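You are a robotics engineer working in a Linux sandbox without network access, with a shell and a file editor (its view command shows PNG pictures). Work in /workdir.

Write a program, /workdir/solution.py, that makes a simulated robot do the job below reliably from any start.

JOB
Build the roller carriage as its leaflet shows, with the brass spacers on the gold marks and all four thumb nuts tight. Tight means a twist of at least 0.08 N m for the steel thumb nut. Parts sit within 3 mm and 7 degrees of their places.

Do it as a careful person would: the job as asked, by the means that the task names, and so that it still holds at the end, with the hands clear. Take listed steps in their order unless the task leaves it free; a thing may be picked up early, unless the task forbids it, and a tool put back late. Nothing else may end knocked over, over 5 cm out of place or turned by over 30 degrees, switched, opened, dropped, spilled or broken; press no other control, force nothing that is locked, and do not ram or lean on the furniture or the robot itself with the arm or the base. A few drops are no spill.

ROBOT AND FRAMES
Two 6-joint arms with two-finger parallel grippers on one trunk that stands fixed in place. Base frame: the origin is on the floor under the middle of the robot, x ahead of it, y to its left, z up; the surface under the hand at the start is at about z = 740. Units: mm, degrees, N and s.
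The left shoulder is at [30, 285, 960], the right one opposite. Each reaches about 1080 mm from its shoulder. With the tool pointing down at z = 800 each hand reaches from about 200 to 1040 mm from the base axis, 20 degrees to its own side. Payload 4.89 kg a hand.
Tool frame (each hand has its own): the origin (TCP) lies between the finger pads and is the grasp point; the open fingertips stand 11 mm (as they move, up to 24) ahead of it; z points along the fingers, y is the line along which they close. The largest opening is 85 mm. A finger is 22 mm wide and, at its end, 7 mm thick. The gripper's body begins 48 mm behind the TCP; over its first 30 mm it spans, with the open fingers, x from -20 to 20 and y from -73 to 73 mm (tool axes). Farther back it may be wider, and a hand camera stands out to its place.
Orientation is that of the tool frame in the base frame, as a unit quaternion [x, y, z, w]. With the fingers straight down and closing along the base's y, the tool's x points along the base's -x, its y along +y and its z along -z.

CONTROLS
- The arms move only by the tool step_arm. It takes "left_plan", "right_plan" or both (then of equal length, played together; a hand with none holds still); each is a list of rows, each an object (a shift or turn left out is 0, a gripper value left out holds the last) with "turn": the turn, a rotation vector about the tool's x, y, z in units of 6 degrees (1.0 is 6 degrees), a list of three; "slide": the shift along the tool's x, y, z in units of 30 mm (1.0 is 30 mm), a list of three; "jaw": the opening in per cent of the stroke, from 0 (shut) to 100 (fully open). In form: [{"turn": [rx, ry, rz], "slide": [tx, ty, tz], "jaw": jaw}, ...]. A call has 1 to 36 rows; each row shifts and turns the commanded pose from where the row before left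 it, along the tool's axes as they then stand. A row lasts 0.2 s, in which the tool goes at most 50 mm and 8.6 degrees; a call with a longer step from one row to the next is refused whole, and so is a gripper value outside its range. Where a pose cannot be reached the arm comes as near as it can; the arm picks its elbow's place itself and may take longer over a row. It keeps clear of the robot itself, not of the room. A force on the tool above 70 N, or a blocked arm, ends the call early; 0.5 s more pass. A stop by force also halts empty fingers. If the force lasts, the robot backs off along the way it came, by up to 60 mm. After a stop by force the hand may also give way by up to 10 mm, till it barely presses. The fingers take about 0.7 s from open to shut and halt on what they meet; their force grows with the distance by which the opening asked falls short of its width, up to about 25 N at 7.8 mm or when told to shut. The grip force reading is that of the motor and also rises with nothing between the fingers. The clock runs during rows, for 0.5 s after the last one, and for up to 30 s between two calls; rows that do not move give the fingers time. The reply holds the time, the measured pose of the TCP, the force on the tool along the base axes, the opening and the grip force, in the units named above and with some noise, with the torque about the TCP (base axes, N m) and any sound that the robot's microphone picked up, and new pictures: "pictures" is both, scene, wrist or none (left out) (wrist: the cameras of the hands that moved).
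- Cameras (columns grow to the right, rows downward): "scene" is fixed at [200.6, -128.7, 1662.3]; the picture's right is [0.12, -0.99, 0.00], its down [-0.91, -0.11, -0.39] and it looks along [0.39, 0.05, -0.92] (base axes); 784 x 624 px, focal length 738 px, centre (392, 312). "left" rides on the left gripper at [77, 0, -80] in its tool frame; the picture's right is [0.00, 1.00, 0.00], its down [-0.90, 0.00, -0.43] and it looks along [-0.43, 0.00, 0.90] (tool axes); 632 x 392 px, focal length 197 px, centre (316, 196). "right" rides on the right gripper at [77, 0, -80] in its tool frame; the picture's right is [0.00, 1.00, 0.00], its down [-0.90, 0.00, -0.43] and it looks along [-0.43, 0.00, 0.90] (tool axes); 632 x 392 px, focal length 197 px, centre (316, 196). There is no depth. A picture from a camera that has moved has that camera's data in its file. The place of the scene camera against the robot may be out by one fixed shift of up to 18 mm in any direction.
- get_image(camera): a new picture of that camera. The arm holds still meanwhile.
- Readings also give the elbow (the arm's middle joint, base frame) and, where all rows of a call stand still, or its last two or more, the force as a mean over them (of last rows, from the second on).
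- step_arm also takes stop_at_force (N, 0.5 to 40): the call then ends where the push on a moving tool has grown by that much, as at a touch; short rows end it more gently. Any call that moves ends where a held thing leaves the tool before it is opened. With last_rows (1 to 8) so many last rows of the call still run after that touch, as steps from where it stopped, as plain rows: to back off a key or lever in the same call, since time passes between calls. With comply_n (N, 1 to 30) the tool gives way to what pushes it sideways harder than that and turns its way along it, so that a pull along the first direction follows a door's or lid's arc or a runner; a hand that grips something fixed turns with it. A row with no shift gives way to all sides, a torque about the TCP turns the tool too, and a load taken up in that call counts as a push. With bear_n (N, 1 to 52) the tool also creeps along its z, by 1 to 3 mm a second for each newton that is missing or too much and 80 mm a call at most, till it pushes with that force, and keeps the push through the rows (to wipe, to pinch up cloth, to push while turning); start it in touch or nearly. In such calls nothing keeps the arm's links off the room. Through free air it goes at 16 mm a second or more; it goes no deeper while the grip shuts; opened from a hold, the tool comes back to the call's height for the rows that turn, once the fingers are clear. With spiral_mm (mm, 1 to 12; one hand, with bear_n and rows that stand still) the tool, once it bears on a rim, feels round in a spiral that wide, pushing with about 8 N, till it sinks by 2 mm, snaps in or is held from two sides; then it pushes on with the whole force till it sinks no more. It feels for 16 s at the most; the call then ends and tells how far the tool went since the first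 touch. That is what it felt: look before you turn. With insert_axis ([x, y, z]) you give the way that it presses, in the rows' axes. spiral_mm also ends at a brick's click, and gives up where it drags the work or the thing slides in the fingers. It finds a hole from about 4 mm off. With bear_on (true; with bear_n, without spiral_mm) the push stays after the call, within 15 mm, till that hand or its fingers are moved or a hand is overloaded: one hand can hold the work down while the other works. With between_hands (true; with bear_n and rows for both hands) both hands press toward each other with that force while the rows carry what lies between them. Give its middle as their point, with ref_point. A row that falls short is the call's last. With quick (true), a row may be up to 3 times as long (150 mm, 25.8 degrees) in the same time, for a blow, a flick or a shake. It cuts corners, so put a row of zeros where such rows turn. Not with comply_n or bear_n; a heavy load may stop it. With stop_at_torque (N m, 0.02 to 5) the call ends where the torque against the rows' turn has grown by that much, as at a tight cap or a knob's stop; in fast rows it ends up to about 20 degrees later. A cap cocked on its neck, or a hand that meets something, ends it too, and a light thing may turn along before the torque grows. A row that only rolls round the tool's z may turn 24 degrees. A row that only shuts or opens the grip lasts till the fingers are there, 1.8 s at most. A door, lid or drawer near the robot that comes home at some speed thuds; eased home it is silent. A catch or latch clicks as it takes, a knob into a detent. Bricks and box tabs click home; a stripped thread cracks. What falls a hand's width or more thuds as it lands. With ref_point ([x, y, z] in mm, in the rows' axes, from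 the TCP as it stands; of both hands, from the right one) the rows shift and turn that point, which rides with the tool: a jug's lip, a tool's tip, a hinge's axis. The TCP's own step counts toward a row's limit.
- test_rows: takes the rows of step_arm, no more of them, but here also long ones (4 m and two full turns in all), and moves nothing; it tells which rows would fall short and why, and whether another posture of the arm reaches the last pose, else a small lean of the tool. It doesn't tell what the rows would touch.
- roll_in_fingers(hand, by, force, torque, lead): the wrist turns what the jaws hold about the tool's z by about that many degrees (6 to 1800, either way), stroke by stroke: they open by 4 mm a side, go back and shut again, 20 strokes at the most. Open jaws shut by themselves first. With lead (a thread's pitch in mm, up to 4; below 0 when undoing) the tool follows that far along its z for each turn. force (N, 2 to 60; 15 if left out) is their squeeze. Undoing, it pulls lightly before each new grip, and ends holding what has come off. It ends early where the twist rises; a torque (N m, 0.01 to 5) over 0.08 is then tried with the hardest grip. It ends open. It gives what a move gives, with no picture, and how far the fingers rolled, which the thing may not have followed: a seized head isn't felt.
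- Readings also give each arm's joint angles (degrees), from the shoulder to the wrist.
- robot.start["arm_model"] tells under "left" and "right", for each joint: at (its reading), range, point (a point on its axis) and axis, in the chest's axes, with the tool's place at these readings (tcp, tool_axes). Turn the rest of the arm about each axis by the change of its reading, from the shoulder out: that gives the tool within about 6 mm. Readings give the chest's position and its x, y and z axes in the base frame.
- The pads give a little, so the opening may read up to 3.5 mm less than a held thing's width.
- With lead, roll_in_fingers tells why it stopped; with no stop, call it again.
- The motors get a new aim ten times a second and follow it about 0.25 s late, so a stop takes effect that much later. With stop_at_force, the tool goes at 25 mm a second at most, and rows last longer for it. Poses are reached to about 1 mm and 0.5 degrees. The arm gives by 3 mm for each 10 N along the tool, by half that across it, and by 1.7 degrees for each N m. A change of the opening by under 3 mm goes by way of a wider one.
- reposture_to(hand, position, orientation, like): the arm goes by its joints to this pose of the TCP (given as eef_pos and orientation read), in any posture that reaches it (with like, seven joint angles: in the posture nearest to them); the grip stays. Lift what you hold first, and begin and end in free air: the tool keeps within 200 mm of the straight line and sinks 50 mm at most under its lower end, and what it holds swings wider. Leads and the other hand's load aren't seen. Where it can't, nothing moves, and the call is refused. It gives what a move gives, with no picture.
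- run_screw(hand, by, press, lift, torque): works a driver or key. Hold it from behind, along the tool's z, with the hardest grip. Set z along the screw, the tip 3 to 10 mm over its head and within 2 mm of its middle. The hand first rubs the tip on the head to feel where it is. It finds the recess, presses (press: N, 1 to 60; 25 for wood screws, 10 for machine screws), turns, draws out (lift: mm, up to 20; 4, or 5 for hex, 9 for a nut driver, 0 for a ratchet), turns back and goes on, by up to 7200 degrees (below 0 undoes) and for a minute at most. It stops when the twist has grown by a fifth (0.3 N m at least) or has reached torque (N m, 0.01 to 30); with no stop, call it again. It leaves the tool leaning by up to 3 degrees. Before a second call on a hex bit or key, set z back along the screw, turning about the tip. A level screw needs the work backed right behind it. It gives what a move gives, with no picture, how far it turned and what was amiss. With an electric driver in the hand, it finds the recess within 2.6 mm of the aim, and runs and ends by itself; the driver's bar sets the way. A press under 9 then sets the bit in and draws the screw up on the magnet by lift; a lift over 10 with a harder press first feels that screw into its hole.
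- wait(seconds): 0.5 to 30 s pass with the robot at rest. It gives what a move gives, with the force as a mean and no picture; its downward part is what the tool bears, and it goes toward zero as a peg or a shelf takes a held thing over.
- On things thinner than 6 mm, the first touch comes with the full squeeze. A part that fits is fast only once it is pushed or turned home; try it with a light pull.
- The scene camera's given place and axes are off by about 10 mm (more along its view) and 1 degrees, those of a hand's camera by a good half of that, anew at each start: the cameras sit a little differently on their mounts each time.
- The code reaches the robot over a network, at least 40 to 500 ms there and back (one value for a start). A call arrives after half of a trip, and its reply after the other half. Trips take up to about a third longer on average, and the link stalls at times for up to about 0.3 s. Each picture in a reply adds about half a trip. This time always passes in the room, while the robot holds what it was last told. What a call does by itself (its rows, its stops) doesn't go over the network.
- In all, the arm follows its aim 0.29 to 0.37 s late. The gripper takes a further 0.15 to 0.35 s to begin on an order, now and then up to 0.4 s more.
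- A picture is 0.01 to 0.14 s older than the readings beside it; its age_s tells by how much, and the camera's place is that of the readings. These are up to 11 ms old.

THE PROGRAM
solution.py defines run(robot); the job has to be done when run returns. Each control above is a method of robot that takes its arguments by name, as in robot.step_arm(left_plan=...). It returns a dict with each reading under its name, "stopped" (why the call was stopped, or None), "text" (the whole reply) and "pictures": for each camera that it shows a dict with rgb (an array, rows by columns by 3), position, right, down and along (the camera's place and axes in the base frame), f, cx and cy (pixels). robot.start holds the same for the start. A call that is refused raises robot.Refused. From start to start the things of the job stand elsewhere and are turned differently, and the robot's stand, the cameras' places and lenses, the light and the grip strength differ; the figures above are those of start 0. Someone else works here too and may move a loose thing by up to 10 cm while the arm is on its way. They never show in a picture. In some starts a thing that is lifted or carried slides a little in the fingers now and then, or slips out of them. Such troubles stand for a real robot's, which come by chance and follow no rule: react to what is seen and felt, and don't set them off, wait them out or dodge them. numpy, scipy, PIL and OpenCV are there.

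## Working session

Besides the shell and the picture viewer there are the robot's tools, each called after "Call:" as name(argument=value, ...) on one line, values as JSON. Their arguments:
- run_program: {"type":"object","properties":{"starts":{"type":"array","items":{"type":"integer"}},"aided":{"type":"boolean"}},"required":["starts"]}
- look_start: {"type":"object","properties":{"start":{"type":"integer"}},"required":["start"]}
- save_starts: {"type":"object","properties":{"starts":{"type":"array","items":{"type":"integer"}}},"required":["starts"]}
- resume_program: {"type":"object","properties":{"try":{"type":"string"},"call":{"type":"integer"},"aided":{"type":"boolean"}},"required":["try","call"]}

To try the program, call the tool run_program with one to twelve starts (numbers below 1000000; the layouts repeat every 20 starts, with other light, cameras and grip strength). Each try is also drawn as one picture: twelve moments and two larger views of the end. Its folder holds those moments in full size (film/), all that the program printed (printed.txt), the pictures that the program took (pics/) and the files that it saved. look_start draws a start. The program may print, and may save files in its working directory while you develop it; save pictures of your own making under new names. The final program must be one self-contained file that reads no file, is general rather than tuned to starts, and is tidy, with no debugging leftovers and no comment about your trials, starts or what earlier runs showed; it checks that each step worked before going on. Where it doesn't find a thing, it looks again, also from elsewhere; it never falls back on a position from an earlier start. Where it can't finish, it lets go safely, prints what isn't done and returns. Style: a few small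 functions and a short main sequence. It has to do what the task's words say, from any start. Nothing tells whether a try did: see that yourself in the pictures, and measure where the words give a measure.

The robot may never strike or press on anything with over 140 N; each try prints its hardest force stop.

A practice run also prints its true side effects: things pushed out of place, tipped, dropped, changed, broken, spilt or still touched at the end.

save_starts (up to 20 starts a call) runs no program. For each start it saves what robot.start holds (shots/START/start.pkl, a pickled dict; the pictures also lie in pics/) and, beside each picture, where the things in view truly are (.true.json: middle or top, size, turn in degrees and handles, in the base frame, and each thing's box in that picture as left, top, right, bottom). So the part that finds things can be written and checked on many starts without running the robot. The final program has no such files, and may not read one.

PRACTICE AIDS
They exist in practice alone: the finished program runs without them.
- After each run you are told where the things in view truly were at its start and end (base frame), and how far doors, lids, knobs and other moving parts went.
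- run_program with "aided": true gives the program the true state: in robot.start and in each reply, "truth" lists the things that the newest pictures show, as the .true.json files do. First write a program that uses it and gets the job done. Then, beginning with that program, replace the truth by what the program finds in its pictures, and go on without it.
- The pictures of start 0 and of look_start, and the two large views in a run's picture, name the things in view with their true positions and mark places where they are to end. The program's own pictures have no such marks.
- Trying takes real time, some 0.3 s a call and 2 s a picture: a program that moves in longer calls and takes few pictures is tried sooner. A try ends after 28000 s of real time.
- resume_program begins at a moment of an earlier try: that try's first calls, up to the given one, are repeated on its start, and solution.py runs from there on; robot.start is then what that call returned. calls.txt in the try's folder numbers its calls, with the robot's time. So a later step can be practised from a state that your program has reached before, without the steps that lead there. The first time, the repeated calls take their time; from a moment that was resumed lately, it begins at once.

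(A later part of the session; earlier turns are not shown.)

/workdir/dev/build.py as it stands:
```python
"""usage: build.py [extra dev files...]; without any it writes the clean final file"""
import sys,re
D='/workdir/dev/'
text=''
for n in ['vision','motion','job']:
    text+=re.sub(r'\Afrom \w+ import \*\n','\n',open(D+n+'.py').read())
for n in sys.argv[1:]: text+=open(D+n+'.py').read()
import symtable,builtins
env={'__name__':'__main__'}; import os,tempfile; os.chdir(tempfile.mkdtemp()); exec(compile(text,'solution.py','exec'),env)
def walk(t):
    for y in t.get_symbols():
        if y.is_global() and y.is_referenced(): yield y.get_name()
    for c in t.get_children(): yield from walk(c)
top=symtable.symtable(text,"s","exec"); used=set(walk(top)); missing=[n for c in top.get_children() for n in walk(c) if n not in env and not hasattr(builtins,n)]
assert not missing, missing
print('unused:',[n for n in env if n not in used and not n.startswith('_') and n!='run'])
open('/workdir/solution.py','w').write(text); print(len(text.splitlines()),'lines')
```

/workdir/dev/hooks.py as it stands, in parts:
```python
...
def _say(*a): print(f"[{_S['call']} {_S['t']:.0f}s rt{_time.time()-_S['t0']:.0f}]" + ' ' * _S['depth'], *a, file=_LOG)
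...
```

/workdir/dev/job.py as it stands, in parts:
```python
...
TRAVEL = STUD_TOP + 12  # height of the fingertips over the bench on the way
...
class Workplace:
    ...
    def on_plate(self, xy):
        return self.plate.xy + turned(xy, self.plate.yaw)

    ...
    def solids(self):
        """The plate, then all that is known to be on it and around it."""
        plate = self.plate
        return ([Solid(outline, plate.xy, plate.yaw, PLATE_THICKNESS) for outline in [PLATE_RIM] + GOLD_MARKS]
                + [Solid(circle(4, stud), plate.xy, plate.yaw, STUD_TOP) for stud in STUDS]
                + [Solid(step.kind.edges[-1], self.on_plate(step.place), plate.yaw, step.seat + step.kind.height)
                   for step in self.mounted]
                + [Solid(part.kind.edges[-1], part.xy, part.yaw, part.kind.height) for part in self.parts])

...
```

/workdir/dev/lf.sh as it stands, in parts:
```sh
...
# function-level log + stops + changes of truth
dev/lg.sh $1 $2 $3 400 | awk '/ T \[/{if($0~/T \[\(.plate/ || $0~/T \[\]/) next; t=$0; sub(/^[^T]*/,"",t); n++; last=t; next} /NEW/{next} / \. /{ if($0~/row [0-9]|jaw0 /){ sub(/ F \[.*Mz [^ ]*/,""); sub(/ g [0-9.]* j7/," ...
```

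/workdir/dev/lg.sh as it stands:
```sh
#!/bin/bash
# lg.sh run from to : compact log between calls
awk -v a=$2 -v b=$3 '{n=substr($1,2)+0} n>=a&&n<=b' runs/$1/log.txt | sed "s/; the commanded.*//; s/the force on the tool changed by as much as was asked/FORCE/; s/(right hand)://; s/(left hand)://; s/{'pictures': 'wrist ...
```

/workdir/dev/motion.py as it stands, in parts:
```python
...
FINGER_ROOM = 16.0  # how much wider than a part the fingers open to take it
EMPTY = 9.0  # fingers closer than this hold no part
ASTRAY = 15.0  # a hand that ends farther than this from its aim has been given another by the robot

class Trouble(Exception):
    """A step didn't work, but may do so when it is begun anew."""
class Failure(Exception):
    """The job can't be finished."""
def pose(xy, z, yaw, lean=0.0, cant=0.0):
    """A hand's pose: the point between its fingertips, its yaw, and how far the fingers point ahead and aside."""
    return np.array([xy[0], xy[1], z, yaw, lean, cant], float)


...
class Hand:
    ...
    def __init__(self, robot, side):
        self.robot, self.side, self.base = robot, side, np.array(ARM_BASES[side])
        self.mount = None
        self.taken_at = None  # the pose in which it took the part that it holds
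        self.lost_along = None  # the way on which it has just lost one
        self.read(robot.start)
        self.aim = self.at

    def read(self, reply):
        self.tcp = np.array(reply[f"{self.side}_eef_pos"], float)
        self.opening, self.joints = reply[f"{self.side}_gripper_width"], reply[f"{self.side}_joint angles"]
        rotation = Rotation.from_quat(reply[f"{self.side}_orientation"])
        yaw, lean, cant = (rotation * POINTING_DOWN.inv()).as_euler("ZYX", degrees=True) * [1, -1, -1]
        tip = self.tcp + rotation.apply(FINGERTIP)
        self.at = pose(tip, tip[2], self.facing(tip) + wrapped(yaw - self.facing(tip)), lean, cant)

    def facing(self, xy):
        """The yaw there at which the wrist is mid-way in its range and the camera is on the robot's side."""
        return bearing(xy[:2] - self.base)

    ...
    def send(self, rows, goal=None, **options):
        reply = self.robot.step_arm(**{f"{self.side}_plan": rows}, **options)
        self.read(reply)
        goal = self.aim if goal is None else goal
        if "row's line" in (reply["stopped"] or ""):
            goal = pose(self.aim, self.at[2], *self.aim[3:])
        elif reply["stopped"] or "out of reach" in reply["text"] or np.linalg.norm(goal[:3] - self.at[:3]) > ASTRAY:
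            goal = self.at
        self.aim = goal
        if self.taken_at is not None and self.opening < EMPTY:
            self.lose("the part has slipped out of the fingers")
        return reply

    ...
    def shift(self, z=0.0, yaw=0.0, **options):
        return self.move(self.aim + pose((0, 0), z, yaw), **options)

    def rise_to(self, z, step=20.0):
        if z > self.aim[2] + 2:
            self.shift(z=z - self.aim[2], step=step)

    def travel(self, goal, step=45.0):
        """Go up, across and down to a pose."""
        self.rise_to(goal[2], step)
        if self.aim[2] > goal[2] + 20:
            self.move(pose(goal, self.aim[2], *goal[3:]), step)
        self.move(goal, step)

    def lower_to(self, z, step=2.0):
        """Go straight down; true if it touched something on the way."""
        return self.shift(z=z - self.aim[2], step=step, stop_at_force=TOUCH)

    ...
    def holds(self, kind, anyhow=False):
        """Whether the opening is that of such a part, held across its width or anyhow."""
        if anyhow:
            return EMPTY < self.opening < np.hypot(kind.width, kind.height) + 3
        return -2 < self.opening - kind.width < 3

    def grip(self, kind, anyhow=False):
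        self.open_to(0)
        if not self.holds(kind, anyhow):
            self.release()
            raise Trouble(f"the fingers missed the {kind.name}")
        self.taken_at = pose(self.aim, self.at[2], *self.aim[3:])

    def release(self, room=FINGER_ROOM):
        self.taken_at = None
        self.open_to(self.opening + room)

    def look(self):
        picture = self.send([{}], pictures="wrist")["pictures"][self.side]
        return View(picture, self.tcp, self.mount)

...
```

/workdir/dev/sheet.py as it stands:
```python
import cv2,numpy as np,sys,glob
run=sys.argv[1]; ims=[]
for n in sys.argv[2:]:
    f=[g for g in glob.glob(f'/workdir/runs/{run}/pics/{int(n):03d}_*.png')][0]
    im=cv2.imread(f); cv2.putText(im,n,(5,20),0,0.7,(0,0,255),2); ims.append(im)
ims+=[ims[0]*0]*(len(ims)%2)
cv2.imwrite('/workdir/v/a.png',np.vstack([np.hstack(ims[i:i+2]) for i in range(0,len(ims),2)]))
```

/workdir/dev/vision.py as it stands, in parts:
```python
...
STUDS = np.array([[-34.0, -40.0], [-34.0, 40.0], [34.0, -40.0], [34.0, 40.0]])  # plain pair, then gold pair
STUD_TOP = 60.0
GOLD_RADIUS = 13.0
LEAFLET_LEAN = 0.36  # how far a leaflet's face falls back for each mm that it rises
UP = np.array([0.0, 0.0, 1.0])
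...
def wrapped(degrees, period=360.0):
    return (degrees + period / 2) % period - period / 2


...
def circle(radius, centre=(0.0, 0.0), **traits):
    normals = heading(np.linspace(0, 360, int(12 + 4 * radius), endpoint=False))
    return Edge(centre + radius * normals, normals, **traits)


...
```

View /workdir/v/a.png

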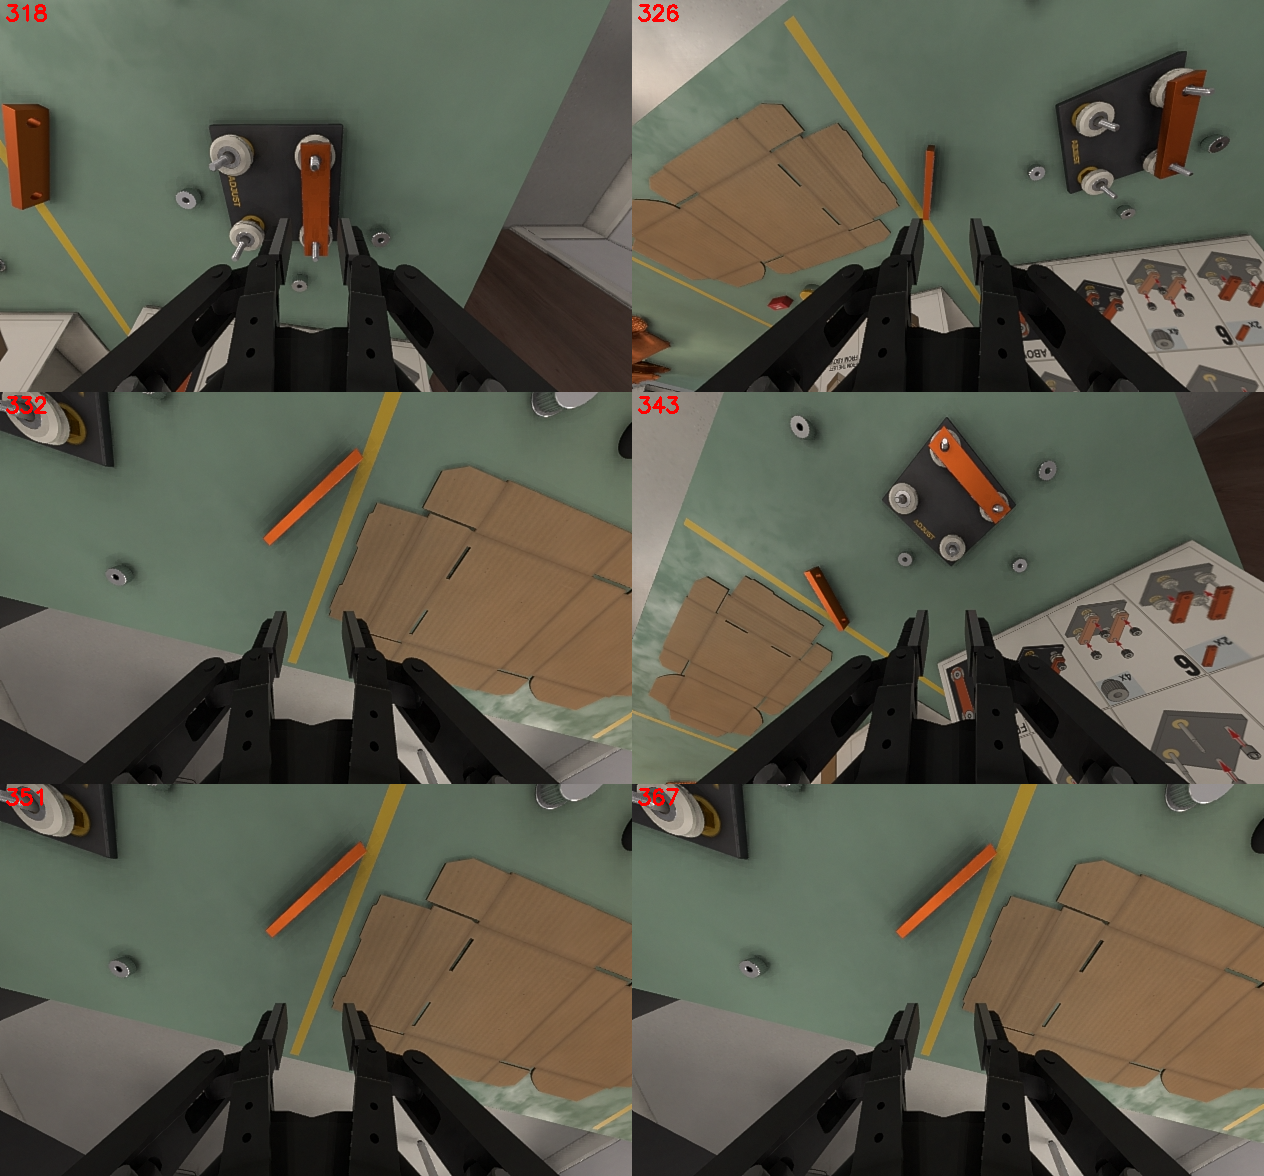

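```bash
cd /workdir && python3 - <<'E'
p='dev/motion.py'; s=open(p).read()
s=s.replace('''EMPTY = 9.0  # fingers closer than this hold no part
''','')
s=s.replace('''        self.taken_at = None  # the pose in which it took the part that it holds
''','''        self.taken = None  # the kind of part that it took last
        self.taken_at = None  # the pose in which it did, for as long as it holds the part
''')
s=s.replace("if self.taken_at is not None and self.opening < EMPTY:","if self.taken_at is not None and not self.holds(self.taken, anyhow=True):")
s=s.replace("return EMPTY < self.opening < np.hypot","return min(kind.height - 3, 2 * STUD_RADIUS + 1) < self.opening < np.hypot")
s=s.replace("        self.taken_at = pose(self.aim, self.at[2], *self.aim[3:])\n","        self.taken, self.taken_at = kind, pose(self.aim, self.at[2], *self.aim[3:])\n")
open(p,'w').write(s)
p='dev/vision.py'; s=open(p).read()
s=s.replace("STUD_TOP = 60.0\n","STUD_TOP = 60.0\nSTUD_RADIUS = 4.0\n"); open(p,'w').write(s)
p='dev/job.py'; s=open(p).read()
s=s.replace("circle(4, stud)","circle(STUD_RADIUS, stud)"); open(p,'w').write(s)
E
grep -n EMPTY dev/motion.py dev/job.py dev/hooks.py
awk 'NR>=383 && NR<=548 {d=$2-p; p=$2; printf "%s:%.1f%s ", $1, d, ($4=="step_arm"?"":"R")}' runs/039_start239/calls.txt; echo; echo
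awk 'NR>=290 && NR<=335 {d=$2-p; p=$2; printf "%s:%.1f%s ", $1, d, ($4=="step_arm"?"":"R")}' runs/039_start231/calls.txt; python3 dev/sheet.py 039_start239 397 405 414 418 492 570
```

```text
383:725.9 384:1.4 385:3.5 386:1.4 387:3.4 388:1.4 389:3.5 390:1.4 391:3.4 392:2.5 393:3.5 394:1.4 395:3.4 396:1.8 397:3.5 398:1.4 399:3.5 400:1.5 401:2.2 402:1.4 403:6.8 404:1.4 405:1.0 406:1.5 407:1.4 408:10.8 409:1.9 410:1.8 411:1.4 412:11.0 413:2.3 414:1.8 415:1.4 416:11.3 417:2.4 418:1.8 419:1.7 420:10.0 421:1.6 422:1.9 423:1.4 424:10.8 425:1.5 426:1.8 427:1.4 428:10.5 429:1.6 430:1.8 431:1.7 432:10.0 433:1.9 434:1.4 435:1.1 436:1.4 437:1.0R 438:1.1 439:1.5 440:2.3 441:1.0 442:2.8 443:1.6 444:5.8 445:1.5 446:3.4 447:1.4 448:5.8 449:1.5 450:3.4 451:1.4 452:5.0 453:1.7 454:3.4 455:1.5 456:1.0 457:1.4 458:1.0 459:1.6 460:5.0 461:1.2 462:1.1 463:3.0 464:1.5 465:1.0 466:1.4 467:1.0 468:1.1 469:1.5 470:5.4 471:1.5 472:3.4 473:1.4 474:1.1 475:1.4 476:1.0 477:1.1 478:1.6 479:1.0 480:1.4 481:1.0 482:1.1 483:1.6 484:5.8 485:1.4 486:3.5 487:1.4 488:6.2 489:1.5 490:1.0 491:2.2 492:1.7 493:1.2 494:1.5 495:1.0 496:1.1 497:1.4 498:3.8 499:2.1 500:1.5 501:1.2 502:2.3 503:1.0 504:1.3 505:1.6 506:1.0 507:1.6 508:2.4 509:1.5 510:1.6 511:1.9 512:1.0R 513:1.0 514:1.6 515:3.7 516:1.4 517:1.4 518:1.0 519:1.0R 520:1.0 521:1.1 522:1.1 523:1.0R 524:1.0 525:1.5 526:2.3 527:1.0 528:2.2 529:1.5 530:3.4 531:2.1 532:3.5 533:1.5 534:3.5 535:2.1 536:3.5 537:1.4 538:3.4 539:1.4 540:3.4 541:1.5 542:3.4 543:1.8 544:3.6 545:1.5 546:4.3 547:2.3 548:3.5 

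290:525.3 291:1.6 292:2.9 293:1.4 294:2.0 295:1.1 296:1.9 297:0.9 298:2.0 299:1.0 300:1.0 301:9.1 302:1.2 303:1.0 304:2.2 305:1.0 306:4.5 307:0.9R 308:5.6 309:1.5 310:1.4 311:2.0 312:1.1 313:1.2 314:1.0 315:8.2 316:1.2 317:0.9 318:2.3 319:0.9 320:4.6 321:1.0R 322:5.5 323:1.6 324:2.9 325:1.4 326:1.9 327:1.2 328:1.9 329:0.9 330:2.1 331:0.9 332:1.0 333:8.3 334:1.2 335:1.0 
```

View /workdir/v/a.png

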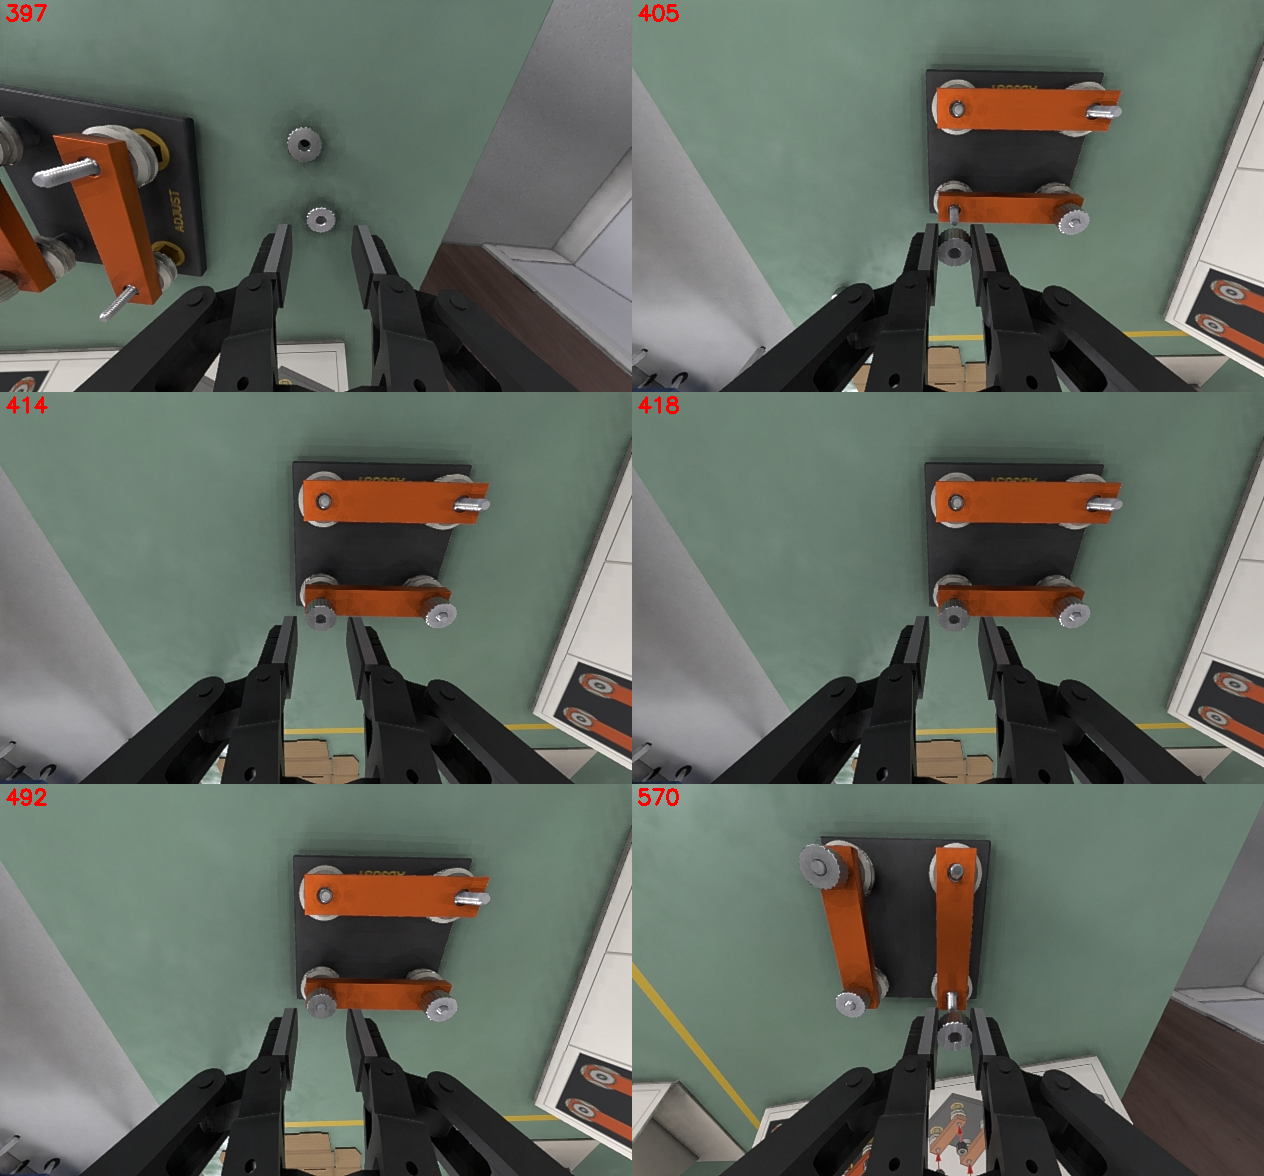

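```bash
cd /workdir && cat > dev/x_edge.py <<'E'

# practice only: go on from the second bar
_insist = insist
def insist(action, work, step, tries):
    if len(work.mounted) < 9: return
    if len(work.mounted) > 9: raise Failure("enough")
    work.hand.lost_along = np.linspace((813, -176), (790, -150), 12)
    _insist(action, work, step, 6)
E
python3 dev/build.py hooks x_notight x_edge
```

```text
unused: []
1262 lines
```

Call:
resume_program(try="039_start231", call=305, aided=true)

```text
start 231: the program ran to its end; ended at 1033 s after 230 calls; force stops 0; side effects: none; picture: runs/040_start231/film.png
truly, at the start (base frame, mm): black carriage plate middle [662.0, 15.0, 770.0], turned -46.0 degrees; round spacer middle [619.0, 184.0, 746.0], turned 23.0 degrees; white guide roller middle [472.0, -87.0, 746.0], turned -109.0 degrees; round spacer middle [530.0, 62.0, 746.0], turned 24.0 degrees; white guide roller middle [538.0, -57.0, 746.0], turned 21.0 degrees; brass spacer middle [936.0, -58.0, 746.0], turned 12.0 degrees; white guide roller middle [782.0, 83.0, 746.0], turned 75.0 degrees; brass spacer middle [628.0, -98.0, 746.0], turned 31.0 degrees; white guide roller middle [730.0, -111.0, 746.0], turned -82.0 degrees; orange bridge bar middle [455.0, 10.0, 744.0], turned 93.0 degrees; orange bridge bar middle [813.0, -176.0, 744.0], turned -53.0 degrees; steel thumb nut middle [736.0, -46.0, 747.0], turned -130.0 degrees; steel thumb nut middle [631.0, 129.0, 747.0], turned 85.0 degrees; steel thumb nut middle [746.0, 115.0, 747.0], turned 124.0 degrees; steel thumb nut middle [589.0, -143.0, 747.0], turned -101.0 degrees; flat spares box inner wall middle [826.0, -261.0, 741.0], turned to 0.0 degrees (shut 90.0, open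 0.0)
truly, at the end (base frame, mm): black carriage plate middle [663.0, 12.0, 770.0], turned -49.0 degrees; round spacer middle [671.0, 64.0, 756.0], turned 14.0 degrees; white guide roller middle [671.0, 64.0, 768.0], turned -67.0 degrees; round spacer middle [610.0, 12.0, 756.0], turned 105.0 degrees; white guide roller middle [610.0, 12.0, 768.0], turned 113.0 degrees; brass spacer middle [715.0, 13.0, 756.0], turned 71.0 degrees; white guide roller middle [655.0, -40.0, 768.0], turned -4.0 degrees; brass spacer middle [655.0, -40.0, 756.0], turned 9.0 degrees; white guide roller middle [715.0, 13.0, 768.0], turned -61.0 degrees; orange bridge bar middle [640.0, 38.0, 778.0], turned -49.0 degrees; orange bridge bar middle [657.0, -235.0, 751.0], turned 144.0 degrees; steel thumb nut middle [736.0, -46.0, 747.0], turned -130.0 degrees; steel thumb nut middle [631.0, 129.0, 747.0], turned 85.0 degrees; steel thumb nut middle [746.0, 115.0, 747.0], turned 124.0 degrees; steel thumb nut middle [589.0, -143.0, 747.0], turned -101.0 degrees
truly, parts that move: flat spares box inner wall turns from 90 (shut) to 0 (open) degrees: 0 at the start, 0 to 0 on the way, 0 at the end
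Putting a fallen bridge bar right.
Trying again: the part has slipped out of the fingers.
Trying again: what looked like a bridge bar isn't loose.
Trying again: the bridge bar is stuck on its stud.
Putting a fallen bridge bar right.
Putting a fallen bridge bar right.
Stopped: enough. Not done: thumb nut, thumb nut, thumb nut, thumb nut.
calls 230 rt 1448
```

```bash
cd /workdir && dev/lg.sh 040_start231 40 135 175 | grep -v "settle\|T \[\]\|T \[('plate[^)]*)\]$" | sed 's/ rt[0-9]*//; s/ Mz [-0-9.]*//; s/ g [0-9.]* j7 [-0-9.]*//' | cut -c1-170
```

```text
[40 626s] . r 1r at [ 802.37 -119.42 875.53 22.19 7.96 -0.08] F [0.8, -0.3, -0.4] w 0.0 
[41 627s] . r 1r PIC at [ 802.57 -119.52 875.33 22.19 7.96 -0.08] F [0.4, -0.9, -0.2] w 0.0 
[41 627s] < strays [<bridge bar*~ [ 805.21 -169.99] yaw 102.9 sup 0.00 gr [ 11.05 109.28] on 0>] 
[42 635s] . r 19r at [ 772.42 -238.35 874.7 -116.4 0.19 0.12] F [-0.1, 0.1, 0] w 0.0 
[43 636s] . r 2r at [ 772.12 -239.75 826.4 -116.4 0.19 0.12] F [0.1, 0.1, 0.6] w 0.0 
[44 637s] . r 1r PIC at [ 772.02 -239.65 826.4 -116.4 0.19 0.12] F [-0.5, -0.1, 0.7] w 0.0 
[44 637s] < strays [<bridge bar*~ [ 801.19 -169.41] yaw 103.1 sup 0.00 gr [ 10.39 110.67] on 0>] 
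[44 637s] < examine <bridge bar*~ [ 801.19 -169.41] yaw 103.1 sup 0.00 gr [ 10.39 110.67] on 0> 
[44 637s] < locate <bridge bar*~ [ 801.19 -169.41] yaw 103.1 sup 0.00 gr [ 10.39 110.67] on 0> 
[45 640s] . r jaw38 at [ 772.02 -239.65 826.4 -116.4 0.19 0.12] F [0.7, -0.1, 0.2] w 37.8 
[45 640s] > pick_stray [ right <bridge bar*~ [ 801.19 -169.41] yaw 103.1 sup 0.00 gr [ 10.39 110.67] on 0>]
[46 641s] . r 1r PIC at [ 772.02 -239.65 826.4 -116.4 0.19 0.12] F [-0.3, 0.1, -0.7] w 37.8 
[46 641s] < grip_pose [13.13 0. ] 
[47 645s] . r 18r at [ 802.71 -170.45 810.8 13.44 -0.01 0.11] F [0.3, 0.3, -0.2] w 37.8 
[49 652s] . r 24r {force': 5.0} at [ 800.51 -169.75 741.4 13.44 -0.01 0.11] F [-0.6, -0.2, -0.4] w 37.8 
[50 653s] . r jaw0 at [ 800.51 -169.75 741.3 13.1 -0.01 0.11] F [-0.4, 0.2, 0.4] w 9.3 
[51 656s] . r 11r {force': 3} at [ 800.91 -168.95 746.8 13.1 -0.01 0.11] F [-0.5, 0.5, -0.9] w 9.0 
[51 656s] T [('bar', [802, -169, 757], -55, 90)]
[51 656s] < pick_stray <bridge bar*~ [ 801.19 -169.41] yaw 103.1 sup 0.00 gr [ 10.39 110.67] on 0> 
[51 656s] > set_right [ right <bridge bar*~ [ 801.19 -169.41] yaw 103.1 sup 0.00 gr [ 10.39 110.67] on 0>]
[51 656s] < free_spot [520. -40.] 
[52 658s] . r 4r at [ 801.01 -170.25 809.3 13.1 -0.01 0.11] F [-0.3, -0.4, -0.2] w 9.0 
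[52 658s] T [('bar', [802, -170, 819], -60, 90)]
[53 662s] . r 15r at [519.6 -40.47 810.5 -95.43 0.16 -0.01] F [-0.3, -0.1, -0.9] w 9.0 
[53 662s] T [('bar', [519, -41, 820], -109, 90)]
[54 663s] . r 2r at [521.06 -40.53 774.6 -95.43 0.08 0.08] F [-0.3, 0.5, -1.3] w 9.0 
[54 663s] T [('bar', [521, -41, 784], -118, 90)]
[55 667s] . r 17r {force': 5.0} at [519.8 -40.37 742. -95.27 0.16 -0.01] F [1, -0.9, -1] w 9.0 
[55 667s] T [('bar', [520, -41, 752], -110, 90)]
[56 669s] . r jaw25 at [519.8 -40.37 742.1 -95.27 0.16 -0.01] F [0.5, 0.4, 0.2] w 25.0 
[57 670s] . r 1r at [520.5 -39.87 754.6 -95.27 0.16 -0.01] F [0.8, -0.2, -0.8] w 25.0 
[58 672s] . r 7r at [544.9 -42.47 754.4 -95.27 0.16 -0.01] F [-0.1, -1.2, -0.1] w 25.0 
[59 673s] . r 2r at [544.6 -43.67 812.1 -95.27 0.16 -0.01] F [0.4, -0.1, 0.1] w 25.0 
[59 673s] > locate [ bridge bar]
[60 674s] . r 2r at [543.6 -43.57 877. -95.27 0.16 -0.01] F [-0.1, -0.5, 0.5] w 25.0 
[61 679s] . r 19r at [520.01 -39.89 875.25 39.63 8.2 -0.09] F [0, 0.7, -0.3] w 25.0 
[62 680s] . r 1r PIC at [519.73 -39.83 875.34 39.63 8.17 0.02] F [0.1, 0.1, -0.8] w 25.0 
[62 680s] T [('bar', [534, -43, 744], 174, 0)]
[62 680s] < strays [] 
[62 680s] < locate <bridge bar [533.99 -42.88] yaw 173.9 sup 0.91 gr [-0.14 0.04 0.04]> 
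[63 685s] . r jaw38 at [519.73 -39.83 875.34 39.63 8.17 0.02] F [0, -0.3, 0.6] w 38.1 
[63 685s] > pick [ right <bridge bar [533.99 -42.88] yaw 173.9 sup 0.91 gr [-0.14 0.04 0.04]>]
[64 687s] . r 7r at [533.2 -42.67 875.1 84.09 -0.16 0.01] F [-0.5, -0.2, -0.8] w 38.1 
[65 688s] . r 2r at [532.36 -43.53 811.4 84. -0.09 -0.08] F [0.3, 0.4, -0.7] w 38.1 
[66 689s] . r 1r PIC at [532.5 -43.67 811.4 84. -0.16 0.01] F [0.1, -0.3, 0.2] w 38.1 
[66 689s] T [('bar', [534, -43, 744], 174, 0)]
[66 689s] < look_at [ <bridge bar [533.93 -42.72] yaw 173.9 sup 0.89 gr [-0.01 0.13 0.01]>] 
[66 689s] < grip_pose [83.92 0. ] 
[67 691s] . r 1r at [532.5 -42.47 811.4 84. -0.16 0.01] F [-0.1, -0.5, 0.1] w 38.1 
[68 693s] . r 4r at [533.3 -42.17 769.8 84. -0.16 0.01] F [0, -0.8, -0.2] w 38.1 
[69 694s] . r 1r PIC at [533.3 -42.07 769.7 84. -0.16 0.01] F [-1, -0.2, -0.9] w 38.1 
[69 694s] T [('bar', [534, -43, 744], 174, 0)]
[69 694s] < look_at [ <bridge bar [534.01 -42.18] yaw 173.9 sup 0.94 gr [-0.13 0.24 -0.01]>] 
[70 696s] . r 3r at [534. -42.17 762.3 84. -0.16 0.01] F [-0.1, 0.1, -0.1] w 38.1 
[71 699s] . r 8r {force': 5.0} at [533.4 -42.17 741.4 84. -0.16 0.01] F [0.1, -0.3, -0.4] w 38.1 
[72 700s] . r jaw0 at [533.4 -42.17 741.3 84. -0.16 0.01] F [-1, -0.9, -0.4] w 22.0 
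[72 700s] < pick <bridge bar [534.01 -42.18] yaw 173.9 sup 0.94 gr [-0.13 0.24 -0.01]> 
[73 702s] . r 4r at [533.8 -42.87 813.4 84. -0.16 0.01] F [0.3, 0.5, -0.2] w 22.0 
[73 702s] T [('bar', [534, -43, 817], 174, 0)]
[73 702s] > line_up [ right bridge bar@[34. -0.]]
[74 705s] . r jaw16 at [627.53 22.32 812.2 51.03 -0.26 0. ] F [-0.9, 0.5, -0.7] w 16.0 
[75 705s] . r 6r at [627.53 22.32 812.2 51.03 -0.26 0. ] F [-0.9, 0.5, -0.7] w 16.0 
[75 705s] ASTRAY [-20.07 -10.41 -1.1 6.38 -0.26 0. ]
[75 705s] ! check_plate Trouble('the part has slipped out of the fingers')
[75 705s] ! line_up Trouble('the part has slipped out of the fingers')
[75 705s] ! mount Trouble('the part has slipped out of the fingers')
[75 705s] > mount [ bridge bar@[34. -0.]]
[76 706s] . r 2r at [623. 22.69 896.4 51.03 -0.2 0.16] F [-0.3, 0.6, 0.1] w 16.0 
[76 706s] ASTRAY [-5.64 -1.32 -2.6 0.62 0.05 0.15]
[77 708s] . r 7r at [733.55 14.74 897. 0.69 -0.11 -0.34] F [-0.1, 0.5, 0.9] w 16.0 
[78 710s] . r 1r PIC at [733.7 14.64 897.1 0.8 0. -0.34] F [-0.4, 0, 0.2] w 16.0 
[78 710s] T [('space', [717, 20, 756], 75, 0), ('rolle', [716, 20, 768], -57, 0)]
[78 710s] < find_plate < [664.3 15.82] yaw 134.6 sup 0.57 gr [-0.11]> 
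[78 710s] < strays [<bridge bar~ [639.61 41.91] yaw 134.8 sup 0.00 gr [ 27.06 115.57] on 10>] 
[79 713s] . r 13r at [629.37 -37.34 899.2 -95.68 -0.17 -0.15] F [0.2, -0.5, -0.3] w 16.0 
[80 714s] . r 2r at [632.4 -36.93 829.1 -95.84 -0.16 0.01] F [0.4, 0.3, 0.1] w 16.0 
[81 715s] . r 1r PIC at [632.4 -36.93 829.1 -95.84 -0.16 0.01] F [-0.5, 0.1, -0.2] w 16.0 
[81 715s] < strays [<bridge bar~ [640.98 39.34] yaw 134.5 sup 0.00 gr [ 25.68 111.17] on 22>] 
[81 715s] < examine <bridge bar~ [640.98 39.34] yaw 134.5 sup 0.00 gr [ 25.68 111.17] on 22> 
[82 718s] . r jaw38 at [632.4 -36.93 829.1 -95.84 -0.16 0.01] F [-0.6, 0.3, -0.5] w 37.8 
[82 718s] > pick_stray [ right <bridge bar~ [640.98 39.34] yaw 134.5 sup 0.00 gr [ 25.68 111.17] on 22>]
[83 719s] . r 1r PIC at [632.4 -36.93 829.1 -95.84 -0.16 0.01] F [0.9, -0.5, -0.5] w 37.8 
[83 719s] < grip_pose [44.46 0. ] 
[84 724s] . r 19r at [639.2 37.2 809.3 45.18 -0. -0. ] F [0.2, -0.2, -0.1] w 37.8 
[86 729s] . r 17r {force': 5.0} at [641.1 40.6 763.8 44.52 -0. -0. ] F [-0.4, -1, -0.4] w 37.8 
[87 730s] . r jaw0 at [641.1 40.6 763.9 44.52 -0. -0. ] F [-0.2, 0.7, 0.3] w 21.5 
[88 733s] . r 11r {force': 3} at [641.08 40.34 768.2 44.52 0.04 -0.11] F [-0.6, 0.4, -0.4] w 21.5 row 11 FORCE
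[88 733s] T [('bar', [641, 40, 783], 135, 0)]
[89 735s] . r jaw38 at [640.98 39.34 768.5 44.52 0.04 -0.11] F [0.5, -0.4, -0.5] w 37.8 
[89 735s] ! pick_stray Trouble("what looked like a bridge bar isn't loose")
[89 735s] ! mount Trouble("what looked like a bridge bar isn't loose")
[90 736s] . r 4r at [642.1 38.9 810.7 44.52 -0. -0. ] F [-0.3, 0, -0.7] w 37.8 
[90 736s] > mount [ bridge bar@[34. -0.]]
[90 736s] > locate [ bridge bar]
[90 736s] < locate <bridge bar [547.15 -34.22] yaw 168.6 sup 0.96 gr [ 0.14 0.14 -0.03]> 
[91 737s] . r jaw38 at [642.18 38.84 810.7 44.52 0.04 -0.11] F [0.2, 0, 0.3] w 37.8 
[91 737s] > pick [ right <bridge bar [547.15 -34.22] yaw 168.6 sup 0.96 gr [ 0.14 0.14 -0.03]>]
[92 739s] . r 5r at [549.05 -34.38 813.5 78.56 0.35 0.29] F [0.6, -0.5, -0.4] w 37.8 
[93 740s] . r 1r PIC at [549.01 -34.51 813.5 78.39 0.27 0.22] F [0.6, -0.1, 0] w 37.8 
[93 740s] T [('bar', [547, -34, 744], 169, 0)]
[93 740s] < look_at [ <bridge bar [547.71 -33.81] yaw 168.7 sup 0.92 gr [-0.09 0.05 0.06]>] 
[93 740s] < grip_pose [78.66 0. ] 
[94 742s] . r 1r at [549.11 -33.01 812.5 78.39 0.27 0.22] F [0.5, -0.5, 0.1] w 37.8 
[95 744s] . r 4r at [548.81 -31.71 769.5 78.39 0.27 0.22] F [0.3, -0.4, -0.2] w 37.8 
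[96 745s] . r 1r PIC at [548.71 -31.81 769.3 78.39 0.27 0.22] F [-1, 0.2, 0.3] w 37.8 
[96 745s] T [('bar', [547, -34, 744], 169, 0)]
[96 745s] < look_at [ <bridge bar [547.84 -33.77] yaw 168.6 sup 0.92 gr [ 0.07 0.12 -0.01]>] 
[97 747s] . r 3r at [548.41 -33.71 760.6 78.39 0.27 0.22] F [0.6, -0.3, 0.7] w 37.8 
[98 749s] . r 8r {force': 5.0} at [547.31 -33.71 740.7 78.39 0.27 0.22] F [0.3, -0.5, 0.2] w 37.8 
[99 751s] . r jaw0 at [547.31 -33.81 740.8 78.39 0.27 0.22] F [-0.3, -0.4, 0.1] w 21.9 
[99 751s] < pick <bridge bar [547.84 -33.77] yaw 168.6 sup 0.92 gr [ 0.07 0.12 -0.01]> 
[100 752s] . r 4r at [547.31 -34.61 811.8 78.39 0.27 0.22] F [-0.3, 0.6, -0.5] w 21.9 
[100 752s] T [('bar', [547, -35, 816], 169, 0)]
[100 752s] > line_up [ right bridge bar@[34. -0.]]
[101 754s] . r 5r at [646.05 32.63 812.1 44.56 0.3 -0.13] F [0.4, -0.2, -1.1] w 21.9 
[101 754s] T [('bar', [640, 40, 778], 135, 0), ('bar', [646, 32, 816], 135, 0)]
[103 756s] . r 1r PIC at [647.57 32.38 812.7 44.67 0.26 -0.02] F [-0.6, 0.2, -0.9] w 21.9 
[103 756s] T [('bar', [640, 40, 778], 135, 0), ('bar', [647, 32, 817], 135, 0)]
[103 756s] < check_plate < [664.81 16.05] yaw 134.7 sup 0.51 gr [0.]>
[103 756s] < held_part < [648.01 32.16] yaw 134.9 sup 0.84 gr [-0.01 0.24 -0.05]> 
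[104 759s] . r 8r at [640.74 40.02 808.4 44.67 0.11 0.04] F [-0.6, -0.6, -1.2] w 21.9 
[104 759s] T [('bar', [640, 40, 778], 135, 0), ('bar', [640, 40, 812], 135, 0)]
[104 759s] > slide_on [right bridge bar@[34. -0.]]
[105 762s] . r 17r {force': 5.0} at [639.77 39.98 783.5 44.67 0.26 -0.02] F [0.4, 0.2, 1.2] w 21.9 row 14 FORCE
[105 762s] T [('bar', [641, 40, 778], 135, 0), ('bar', [640, 40, 787], 135, 0)]
[106 764s] . r 3r at [640.94 40.72 785.9 44.67 0.11 0.04] F [0.6, 0.1, -0.2] w 21.9 
[106 764s] T [('bar', [640, 40, 778], 135, 0), ('bar', [641, 41, 790], 135, 0)]
[107 765s] . r 7r {force': 5.0} at [639.77 40.68 783.3 44.67 0.26 -0.02] F [0.1, 0.5, 0.4] w 21.9 row 4 FORCE
[107 765s] T [('bar', [641, 40, 778], 135, 0), ('bar', [640, 40, 787], 135, 0)]
[108 766s] . r 3r at [639.64 40.32 785.6 44.67 0.11 0.04] F [-0.2, 0.2, -0.5] w 21.9 
[108 766s] T [('bar', [641, 40, 778], 135, 0), ('bar', [639, 40, 789], 135, 0)]
[109 768s] . r 7r {force': 5.0} at [639.67 40.58 783.7 44.67 0.26 -0.02] F [0.4, 0.7, 0] w 21.9 row 4 FORCE
[109 768s] T [('bar', [641, 40, 778], 135, 0), ('bar', [640, 40, 787], 135, 0)]
[110 769s] . r 3r at [639.54 39.82 784.3 44.67 0.11 0.04] F [-1.6, -0.4, -1.4] w 21.9 
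[110 769s] T [('bar', [641, 40, 778], 135, 0), ('bar', [639, 40, 788], 135, 0)]
[111 770s] . r 7r {force': 5.0} at [640.27 39.98 783.4 44.67 0.26 -0.02] F [0, -0.3, 0.7] w 21.9 row 4 FORCE
[111 770s] T [('bar', [641, 40, 778], 135, 0), ('bar', [640, 40, 787], 135, 0)]
[112 780s] . r 1r {'bear_n': 6, 'spiral_mm': 3} at [640.65 36.42 783.3 43.54 0.3 -0.13] F [-0.1, -0.6, 1.4] w 21.9 row 1 it sank and bears again
[112 780s] T [('bar', [640, 38, 778], 133, 0), ('bar', [640, 36, 787], 134, 0)]
[113 781s] . r 3r at [640.73 37.46 785.5 43.54 0.15 -0.06] F [0, 0.8, -0.4] w 21.9 
[113 781s] T [('bar', [640, 38, 778], 133, 0), ('bar', [640, 37, 789], 134, 0)]
[114 782s] . r 7r {force': 5.0} at [640.73 37.16 783.4 43.54 0.15 -0.06] F [-0.3, 0.7, 0.7] w 21.9 row 3 FORCE
[114 782s] T [('bar', [640, 38, 778], 133, 0), ('bar', [640, 37, 787], 134, 0)]
[115 784s] . r 3r at [640.73 37.16 784.2 43.54 0.15 -0.06] F [-0.5, 0.9, -0.8] w 21.9 
[115 784s] T [('bar', [640, 38, 778], 133, 0), ('bar', [640, 37, 788], 134, 0)]
[116 785s] . r 7r {force': 5.0} at [640.73 36.46 783.3 43.54 0.15 -0.06] F [0.5, 0.5, 1] w 21.9 row 4 FORCE
[116 785s] T [('bar', [640, 38, 778], 133, 0), ('bar', [640, 36, 787], 134, 0)]
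[117 786s] . r 3r at [640.43 37.46 784.6 43.54 0.15 -0.06] F [-0.1, -0.2, -0.5] w 21.9 
[117 786s] T [('bar', [640, 38, 778], 133, 0), ('bar', [640, 37, 789], 134, 0)]
[118 788s] . r 7r {force': 5.0} at [641.23 37.26 783.4 43.54 0.15 -0.06] F [0, -0.4, 0.5] w 21.9 row 4 FORCE
[118 788s] T [('bar', [640, 38, 778], 134, 0), ('bar', [641, 37, 787], 134, 0)]
[119 789s] . r 3r at [639.93 36.96 785.8 43.54 0.15 -0.06] F [-0.7, -0.8, 0] w 21.9 
[119 789s] T [('bar', [640, 38, 778], 133, 0), ('bar', [640, 37, 790], 134, 0)]
[120 792s] . r 12r {force': 5.0} at [640.03 37.16 809.6 43.54 0.15 -0.06] F [0.8, 0, -0.8] w 21.9 
[120 792s] T [('bar', [640, 38, 778], 133, 0), ('bar', [640, 37, 814], 134, 0)]
[120 792s] < slide_on False 
[120 792s] > line_up [ right bridge bar@[34. -0.]]
[121 793s] . r 1r at [640.05 37.22 813. 43.54 0.3 -0.13] F [0.5, 1.1, -0.1] w 21.9 
[121 793s] T [('bar', [640, 38, 778], 133, 0), ('bar', [640, 37, 817], 134, 0)]
[122 794s] . r 1r at [646.54 33.81 812.9 44.67 -0.09 0.21] F [-0.3, 0.3, -0.5] w 21.9 
[122 794s] T [('bar', [640, 38, 778], 133, 0), ('bar', [646, 34, 817], 135, 0)]
[124 796s] . r 1r PIC at [647.44 33.11 812.6 44.67 -0.09 0.21] F [-0.1, 0, -0.4] w 21.9 
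[124 796s] T [('bar', [640, 38, 778], 133, 0), ('bar', [647, 33, 817], 135, 0)]
[124 796s] < check_plate < [663.51 13.44] yaw 133.6 sup 0.54 gr [0.]>
[124 796s] < held_part < [647.94 33.03] yaw 134.7 sup 0.85 gr [-0.04 0.23 -0.04]> 
[125 799s] . r 8r at [639.54 38.21 809.7 43.69 -0.09 0.21] F [-1, 0.7, -0.5] w 21.9 
[125 799s] T [('bar', [640, 38, 778], 133, 0), ('bar', [639, 38, 814], 134, 0)]
[125 799s] > slide_on [right bridge bar@[34. -0.]]
[126 802s] . r 17r {force': 5.0} at [640.77 38.96 783.3 43.69 0.23 0.34] F [0, -0.5, 0.3] w 21.9 row 14 FORCE
[126 802s] T [('bar', [640, 38, 778], 133, 0), ('bar', [641, 39, 787], 134, 0)]
[127 804s] . r 3r at [640.14 38.53 784.7 43.69 -0.06 -0.15] F [-0.4, 0.9, 0.2] w 21.9 
[127 804s] T [('bar', [640, 38, 778], 133, 0), ('bar', [640, 38, 789], 134, 0)]
[128 805s] . r 7r {force': 5.0} at [639.78 38.24 783.3 43.69 0.04 -0.11] F [-0.1, 0.1, 0.5] w 21.9 row 3 FORCE
[128 805s] T [('bar', [640, 38, 778], 133, 0), ('bar', [640, 38, 788], 134, 0)]
[129 806s] . r 3r at [639.74 38.53 784.2 43.69 -0.06 -0.15] F [0.2, -0.7, -0.2] w 21.9 
[129 806s] T [('bar', [640, 38, 778], 133, 0), ('bar', [640, 38, 788], 134, 0)]
[130 808s] . r 7r {force': 5.0} at [638.87 38.18 783.5 43.69 0.26 -0.02] F [-0.4, -0.1, 0.8] w 21.9 row 4 FORCE
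[130 808s] T [('bar', [640, 38, 778], 133, 0), ('bar', [639, 38, 787], 134, 0)]
[131 809s] . r 3r at [639.57 38.28 784.7 43.69 0.26 -0.02] F [0.3, -0.6, 0] w 21.9 
[131 809s] T [('bar', [640, 38, 778], 133, 0), ('bar', [639, 38, 789], 134, 0)]
[132 810s] . r 7r {force': 5.0} at [640.07 38.58 783.2 43.69 0.26 -0.02] F [0.5, 0.1, 0.6] w 21.9 row 4 FORCE
[132 810s] T [('bar', [640, 38, 778], 133, 0), ('bar', [640, 38, 787], 134, 0)]
[133 828s] . r 1r {'bear_n': 6, 'spiral_mm': 3} at [639.28 39.13 782.9 41.73 0.03 0.26] F [-5, -5, 7.1] w 21.9 the right tool went since the fir
[133 828s] T [('bar', [639, 37, 778], 132, 0), ('bar', [639, 39, 787], 132, 0)]
[134 829s] . r 3r at [639.93 39.11 782.9 42.45 -0.08 0.21] F [-1.4, -3.5, 5.9] w 21.9 
[134 829s] T [('bar', [639, 38, 778], 132, 0), ('bar', [640, 39, 787], 133, 0)]
[135 830s] . r 7r {force': 5.0} at [639.82 39.16 782.9 42.71 -0.04 0.11] F [0.7, -0.8, 3] w 21.9 row 3 FORCE
[135 830s] T [('bar', [639, 38, 778], 132, 0), ('bar', [640, 39, 787], 133, 0)]
```

```bash
cd /workdir && cat >> dev/x_edge.py <<'E'
def points_to_gold(view, plate, bench_z): return abs(wrapped(plate.yaw + 45)) < 45
_PLACES = [(0, 0), (70, 0)]
_set_right = set_right
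def set_right(work, hand, part):
    if not _PLACES or hand.opening > 12: return _set_right(work, hand, part)
    start = hand.taken_at[:2]; xy = work.on_plate(np.array(_PLACES.pop(0), float)); print('STAGE', _S['call'])
    hand.rise_to(work.bench_z + TRAVEL + 10)
    hand.travel(pose(xy, work.bench_z + TRAVEL + 10, hand.facing(xy) + wrapped(work.plate.yaw + 90 - hand.facing(xy), 180)), step=30)
    hand.lower_to(work.bench_z + 2, step=3); hand.shift(z=1); hand.release(8); hand.rise_to(work.bench_z + TRAVEL)
    hand.look(); hand.lost_along = np.linspace(start, hand.at[:2], 12)
    _say('STAGED'); raise Trouble('staged')
E
python3 dev/build.py hooks x_notight x_edge
```

```text
unused: []
1273 lines
```

Call:
resume_program(try="039_start231", call=305, aided=true)

```text
start 231: the program ran to its end; ended at 849 s after 141 calls; force stops 0; side effects: none; picture: runs/041_start231/film.png
truly, at the start (base frame, mm): black carriage plate middle [662.0, 15.0, 770.0], turned -46.0 degrees; round spacer middle [619.0, 184.0, 746.0], turned 23.0 degrees; white guide roller middle [472.0, -87.0, 746.0], turned -109.0 degrees; round spacer middle [530.0, 62.0, 746.0], turned 24.0 degrees; white guide roller middle [538.0, -57.0, 746.0], turned 21.0 degrees; brass spacer middle [936.0, -58.0, 746.0], turned 12.0 degrees; white guide roller middle [782.0, 83.0, 746.0], turned 75.0 degrees; brass spacer middle [628.0, -98.0, 746.0], turned 31.0 degrees; white guide roller middle [730.0, -111.0, 746.0], turned -82.0 degrees; orange bridge bar middle [455.0, 10.0, 744.0], turned 93.0 degrees; orange bridge bar middle [813.0, -176.0, 744.0], turned -53.0 degrees; steel thumb nut middle [736.0, -46.0, 747.0], turned -130.0 degrees; steel thumb nut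 middle [631.0, 129.0, 747.0], turned 85.0 degrees; steel thumb nut middle [746.0, 115.0, 747.0], turned 124.0 degrees; steel thumb nut middle [589.0, -143.0, 747.0], turned -101.0 degrees; flat spares box inner wall middle [826.0, -261.0, 741.0], turned to 0.0 degrees (shut 90.0, open 0.0)
truly, at the end (base frame, mm): black carriage plate middle [664.0, 16.0, 770.0], turned -45.0 degrees; white guide roller middle [669.0, 68.0, 768.0], turned -64.0 degrees; white guide roller middle [612.0, 12.0, 768.0], turned 116.0 degrees; white guide roller middle [660.0, -37.0, 768.0], turned -4.0 degrees; white guide roller middle [716.0, 20.0, 768.0], turned -57.0 degrees; orange bridge bar middle [641.0, 40.0, 778.0], turned 135.0 degrees; orange bridge bar middle [688.0, -8.0, 778.0], turned 135.0 degrees; steel thumb nut middle [743.0, -53.0, 747.0], turned -120.0 degrees; steel thumb nut middle [631.0, 129.0, 747.0], turned 85.0 degrees; steel thumb nut middle [746.0, 115.0, 747.0], turned 124.0 degrees; steel thumb nut middle [589.0, -143.0, 747.0], turned -101.0 degrees
truly, parts that move: flat spares box inner wall turns from 90 (shut) to 0 (open) degrees: 0 at the start, 0 to 0 on the way, 0 at the end; flat spares box wall top turns from 90 (shut) to 0 (open) degrees: -0 at the start, -0 to -0 on the way, -0 at the end; flat spares box front wall turns from 90 (shut) to 0 (open) degrees: -0 at the start, -0 to -0 on the way, -0 at the end; flat spares box right front ear turns from 90 (shut) to 0 (open) degrees: -0 at the start, -0 to -0 on the way, -0 at the end; flat spares box left front ear turns from 90 (shut) to 0 (open) degrees: -0 at the start, -0 to -0 on the way, -0 at the end
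Putting a fallen bridge bar right.
STAGE 51
Trying again: the part has slipped out of the fingers.
Putting a fallen bridge bar right.
STAGE 69
Trying again: staged.
Trying again: the bridge bar had to be drawn clear.
Putting a fallen bridge bar right.
Stopped: enough. Not done: thumb nut, thumb nut, thumb nut, thumb nut.
calls 141 rt 327
```

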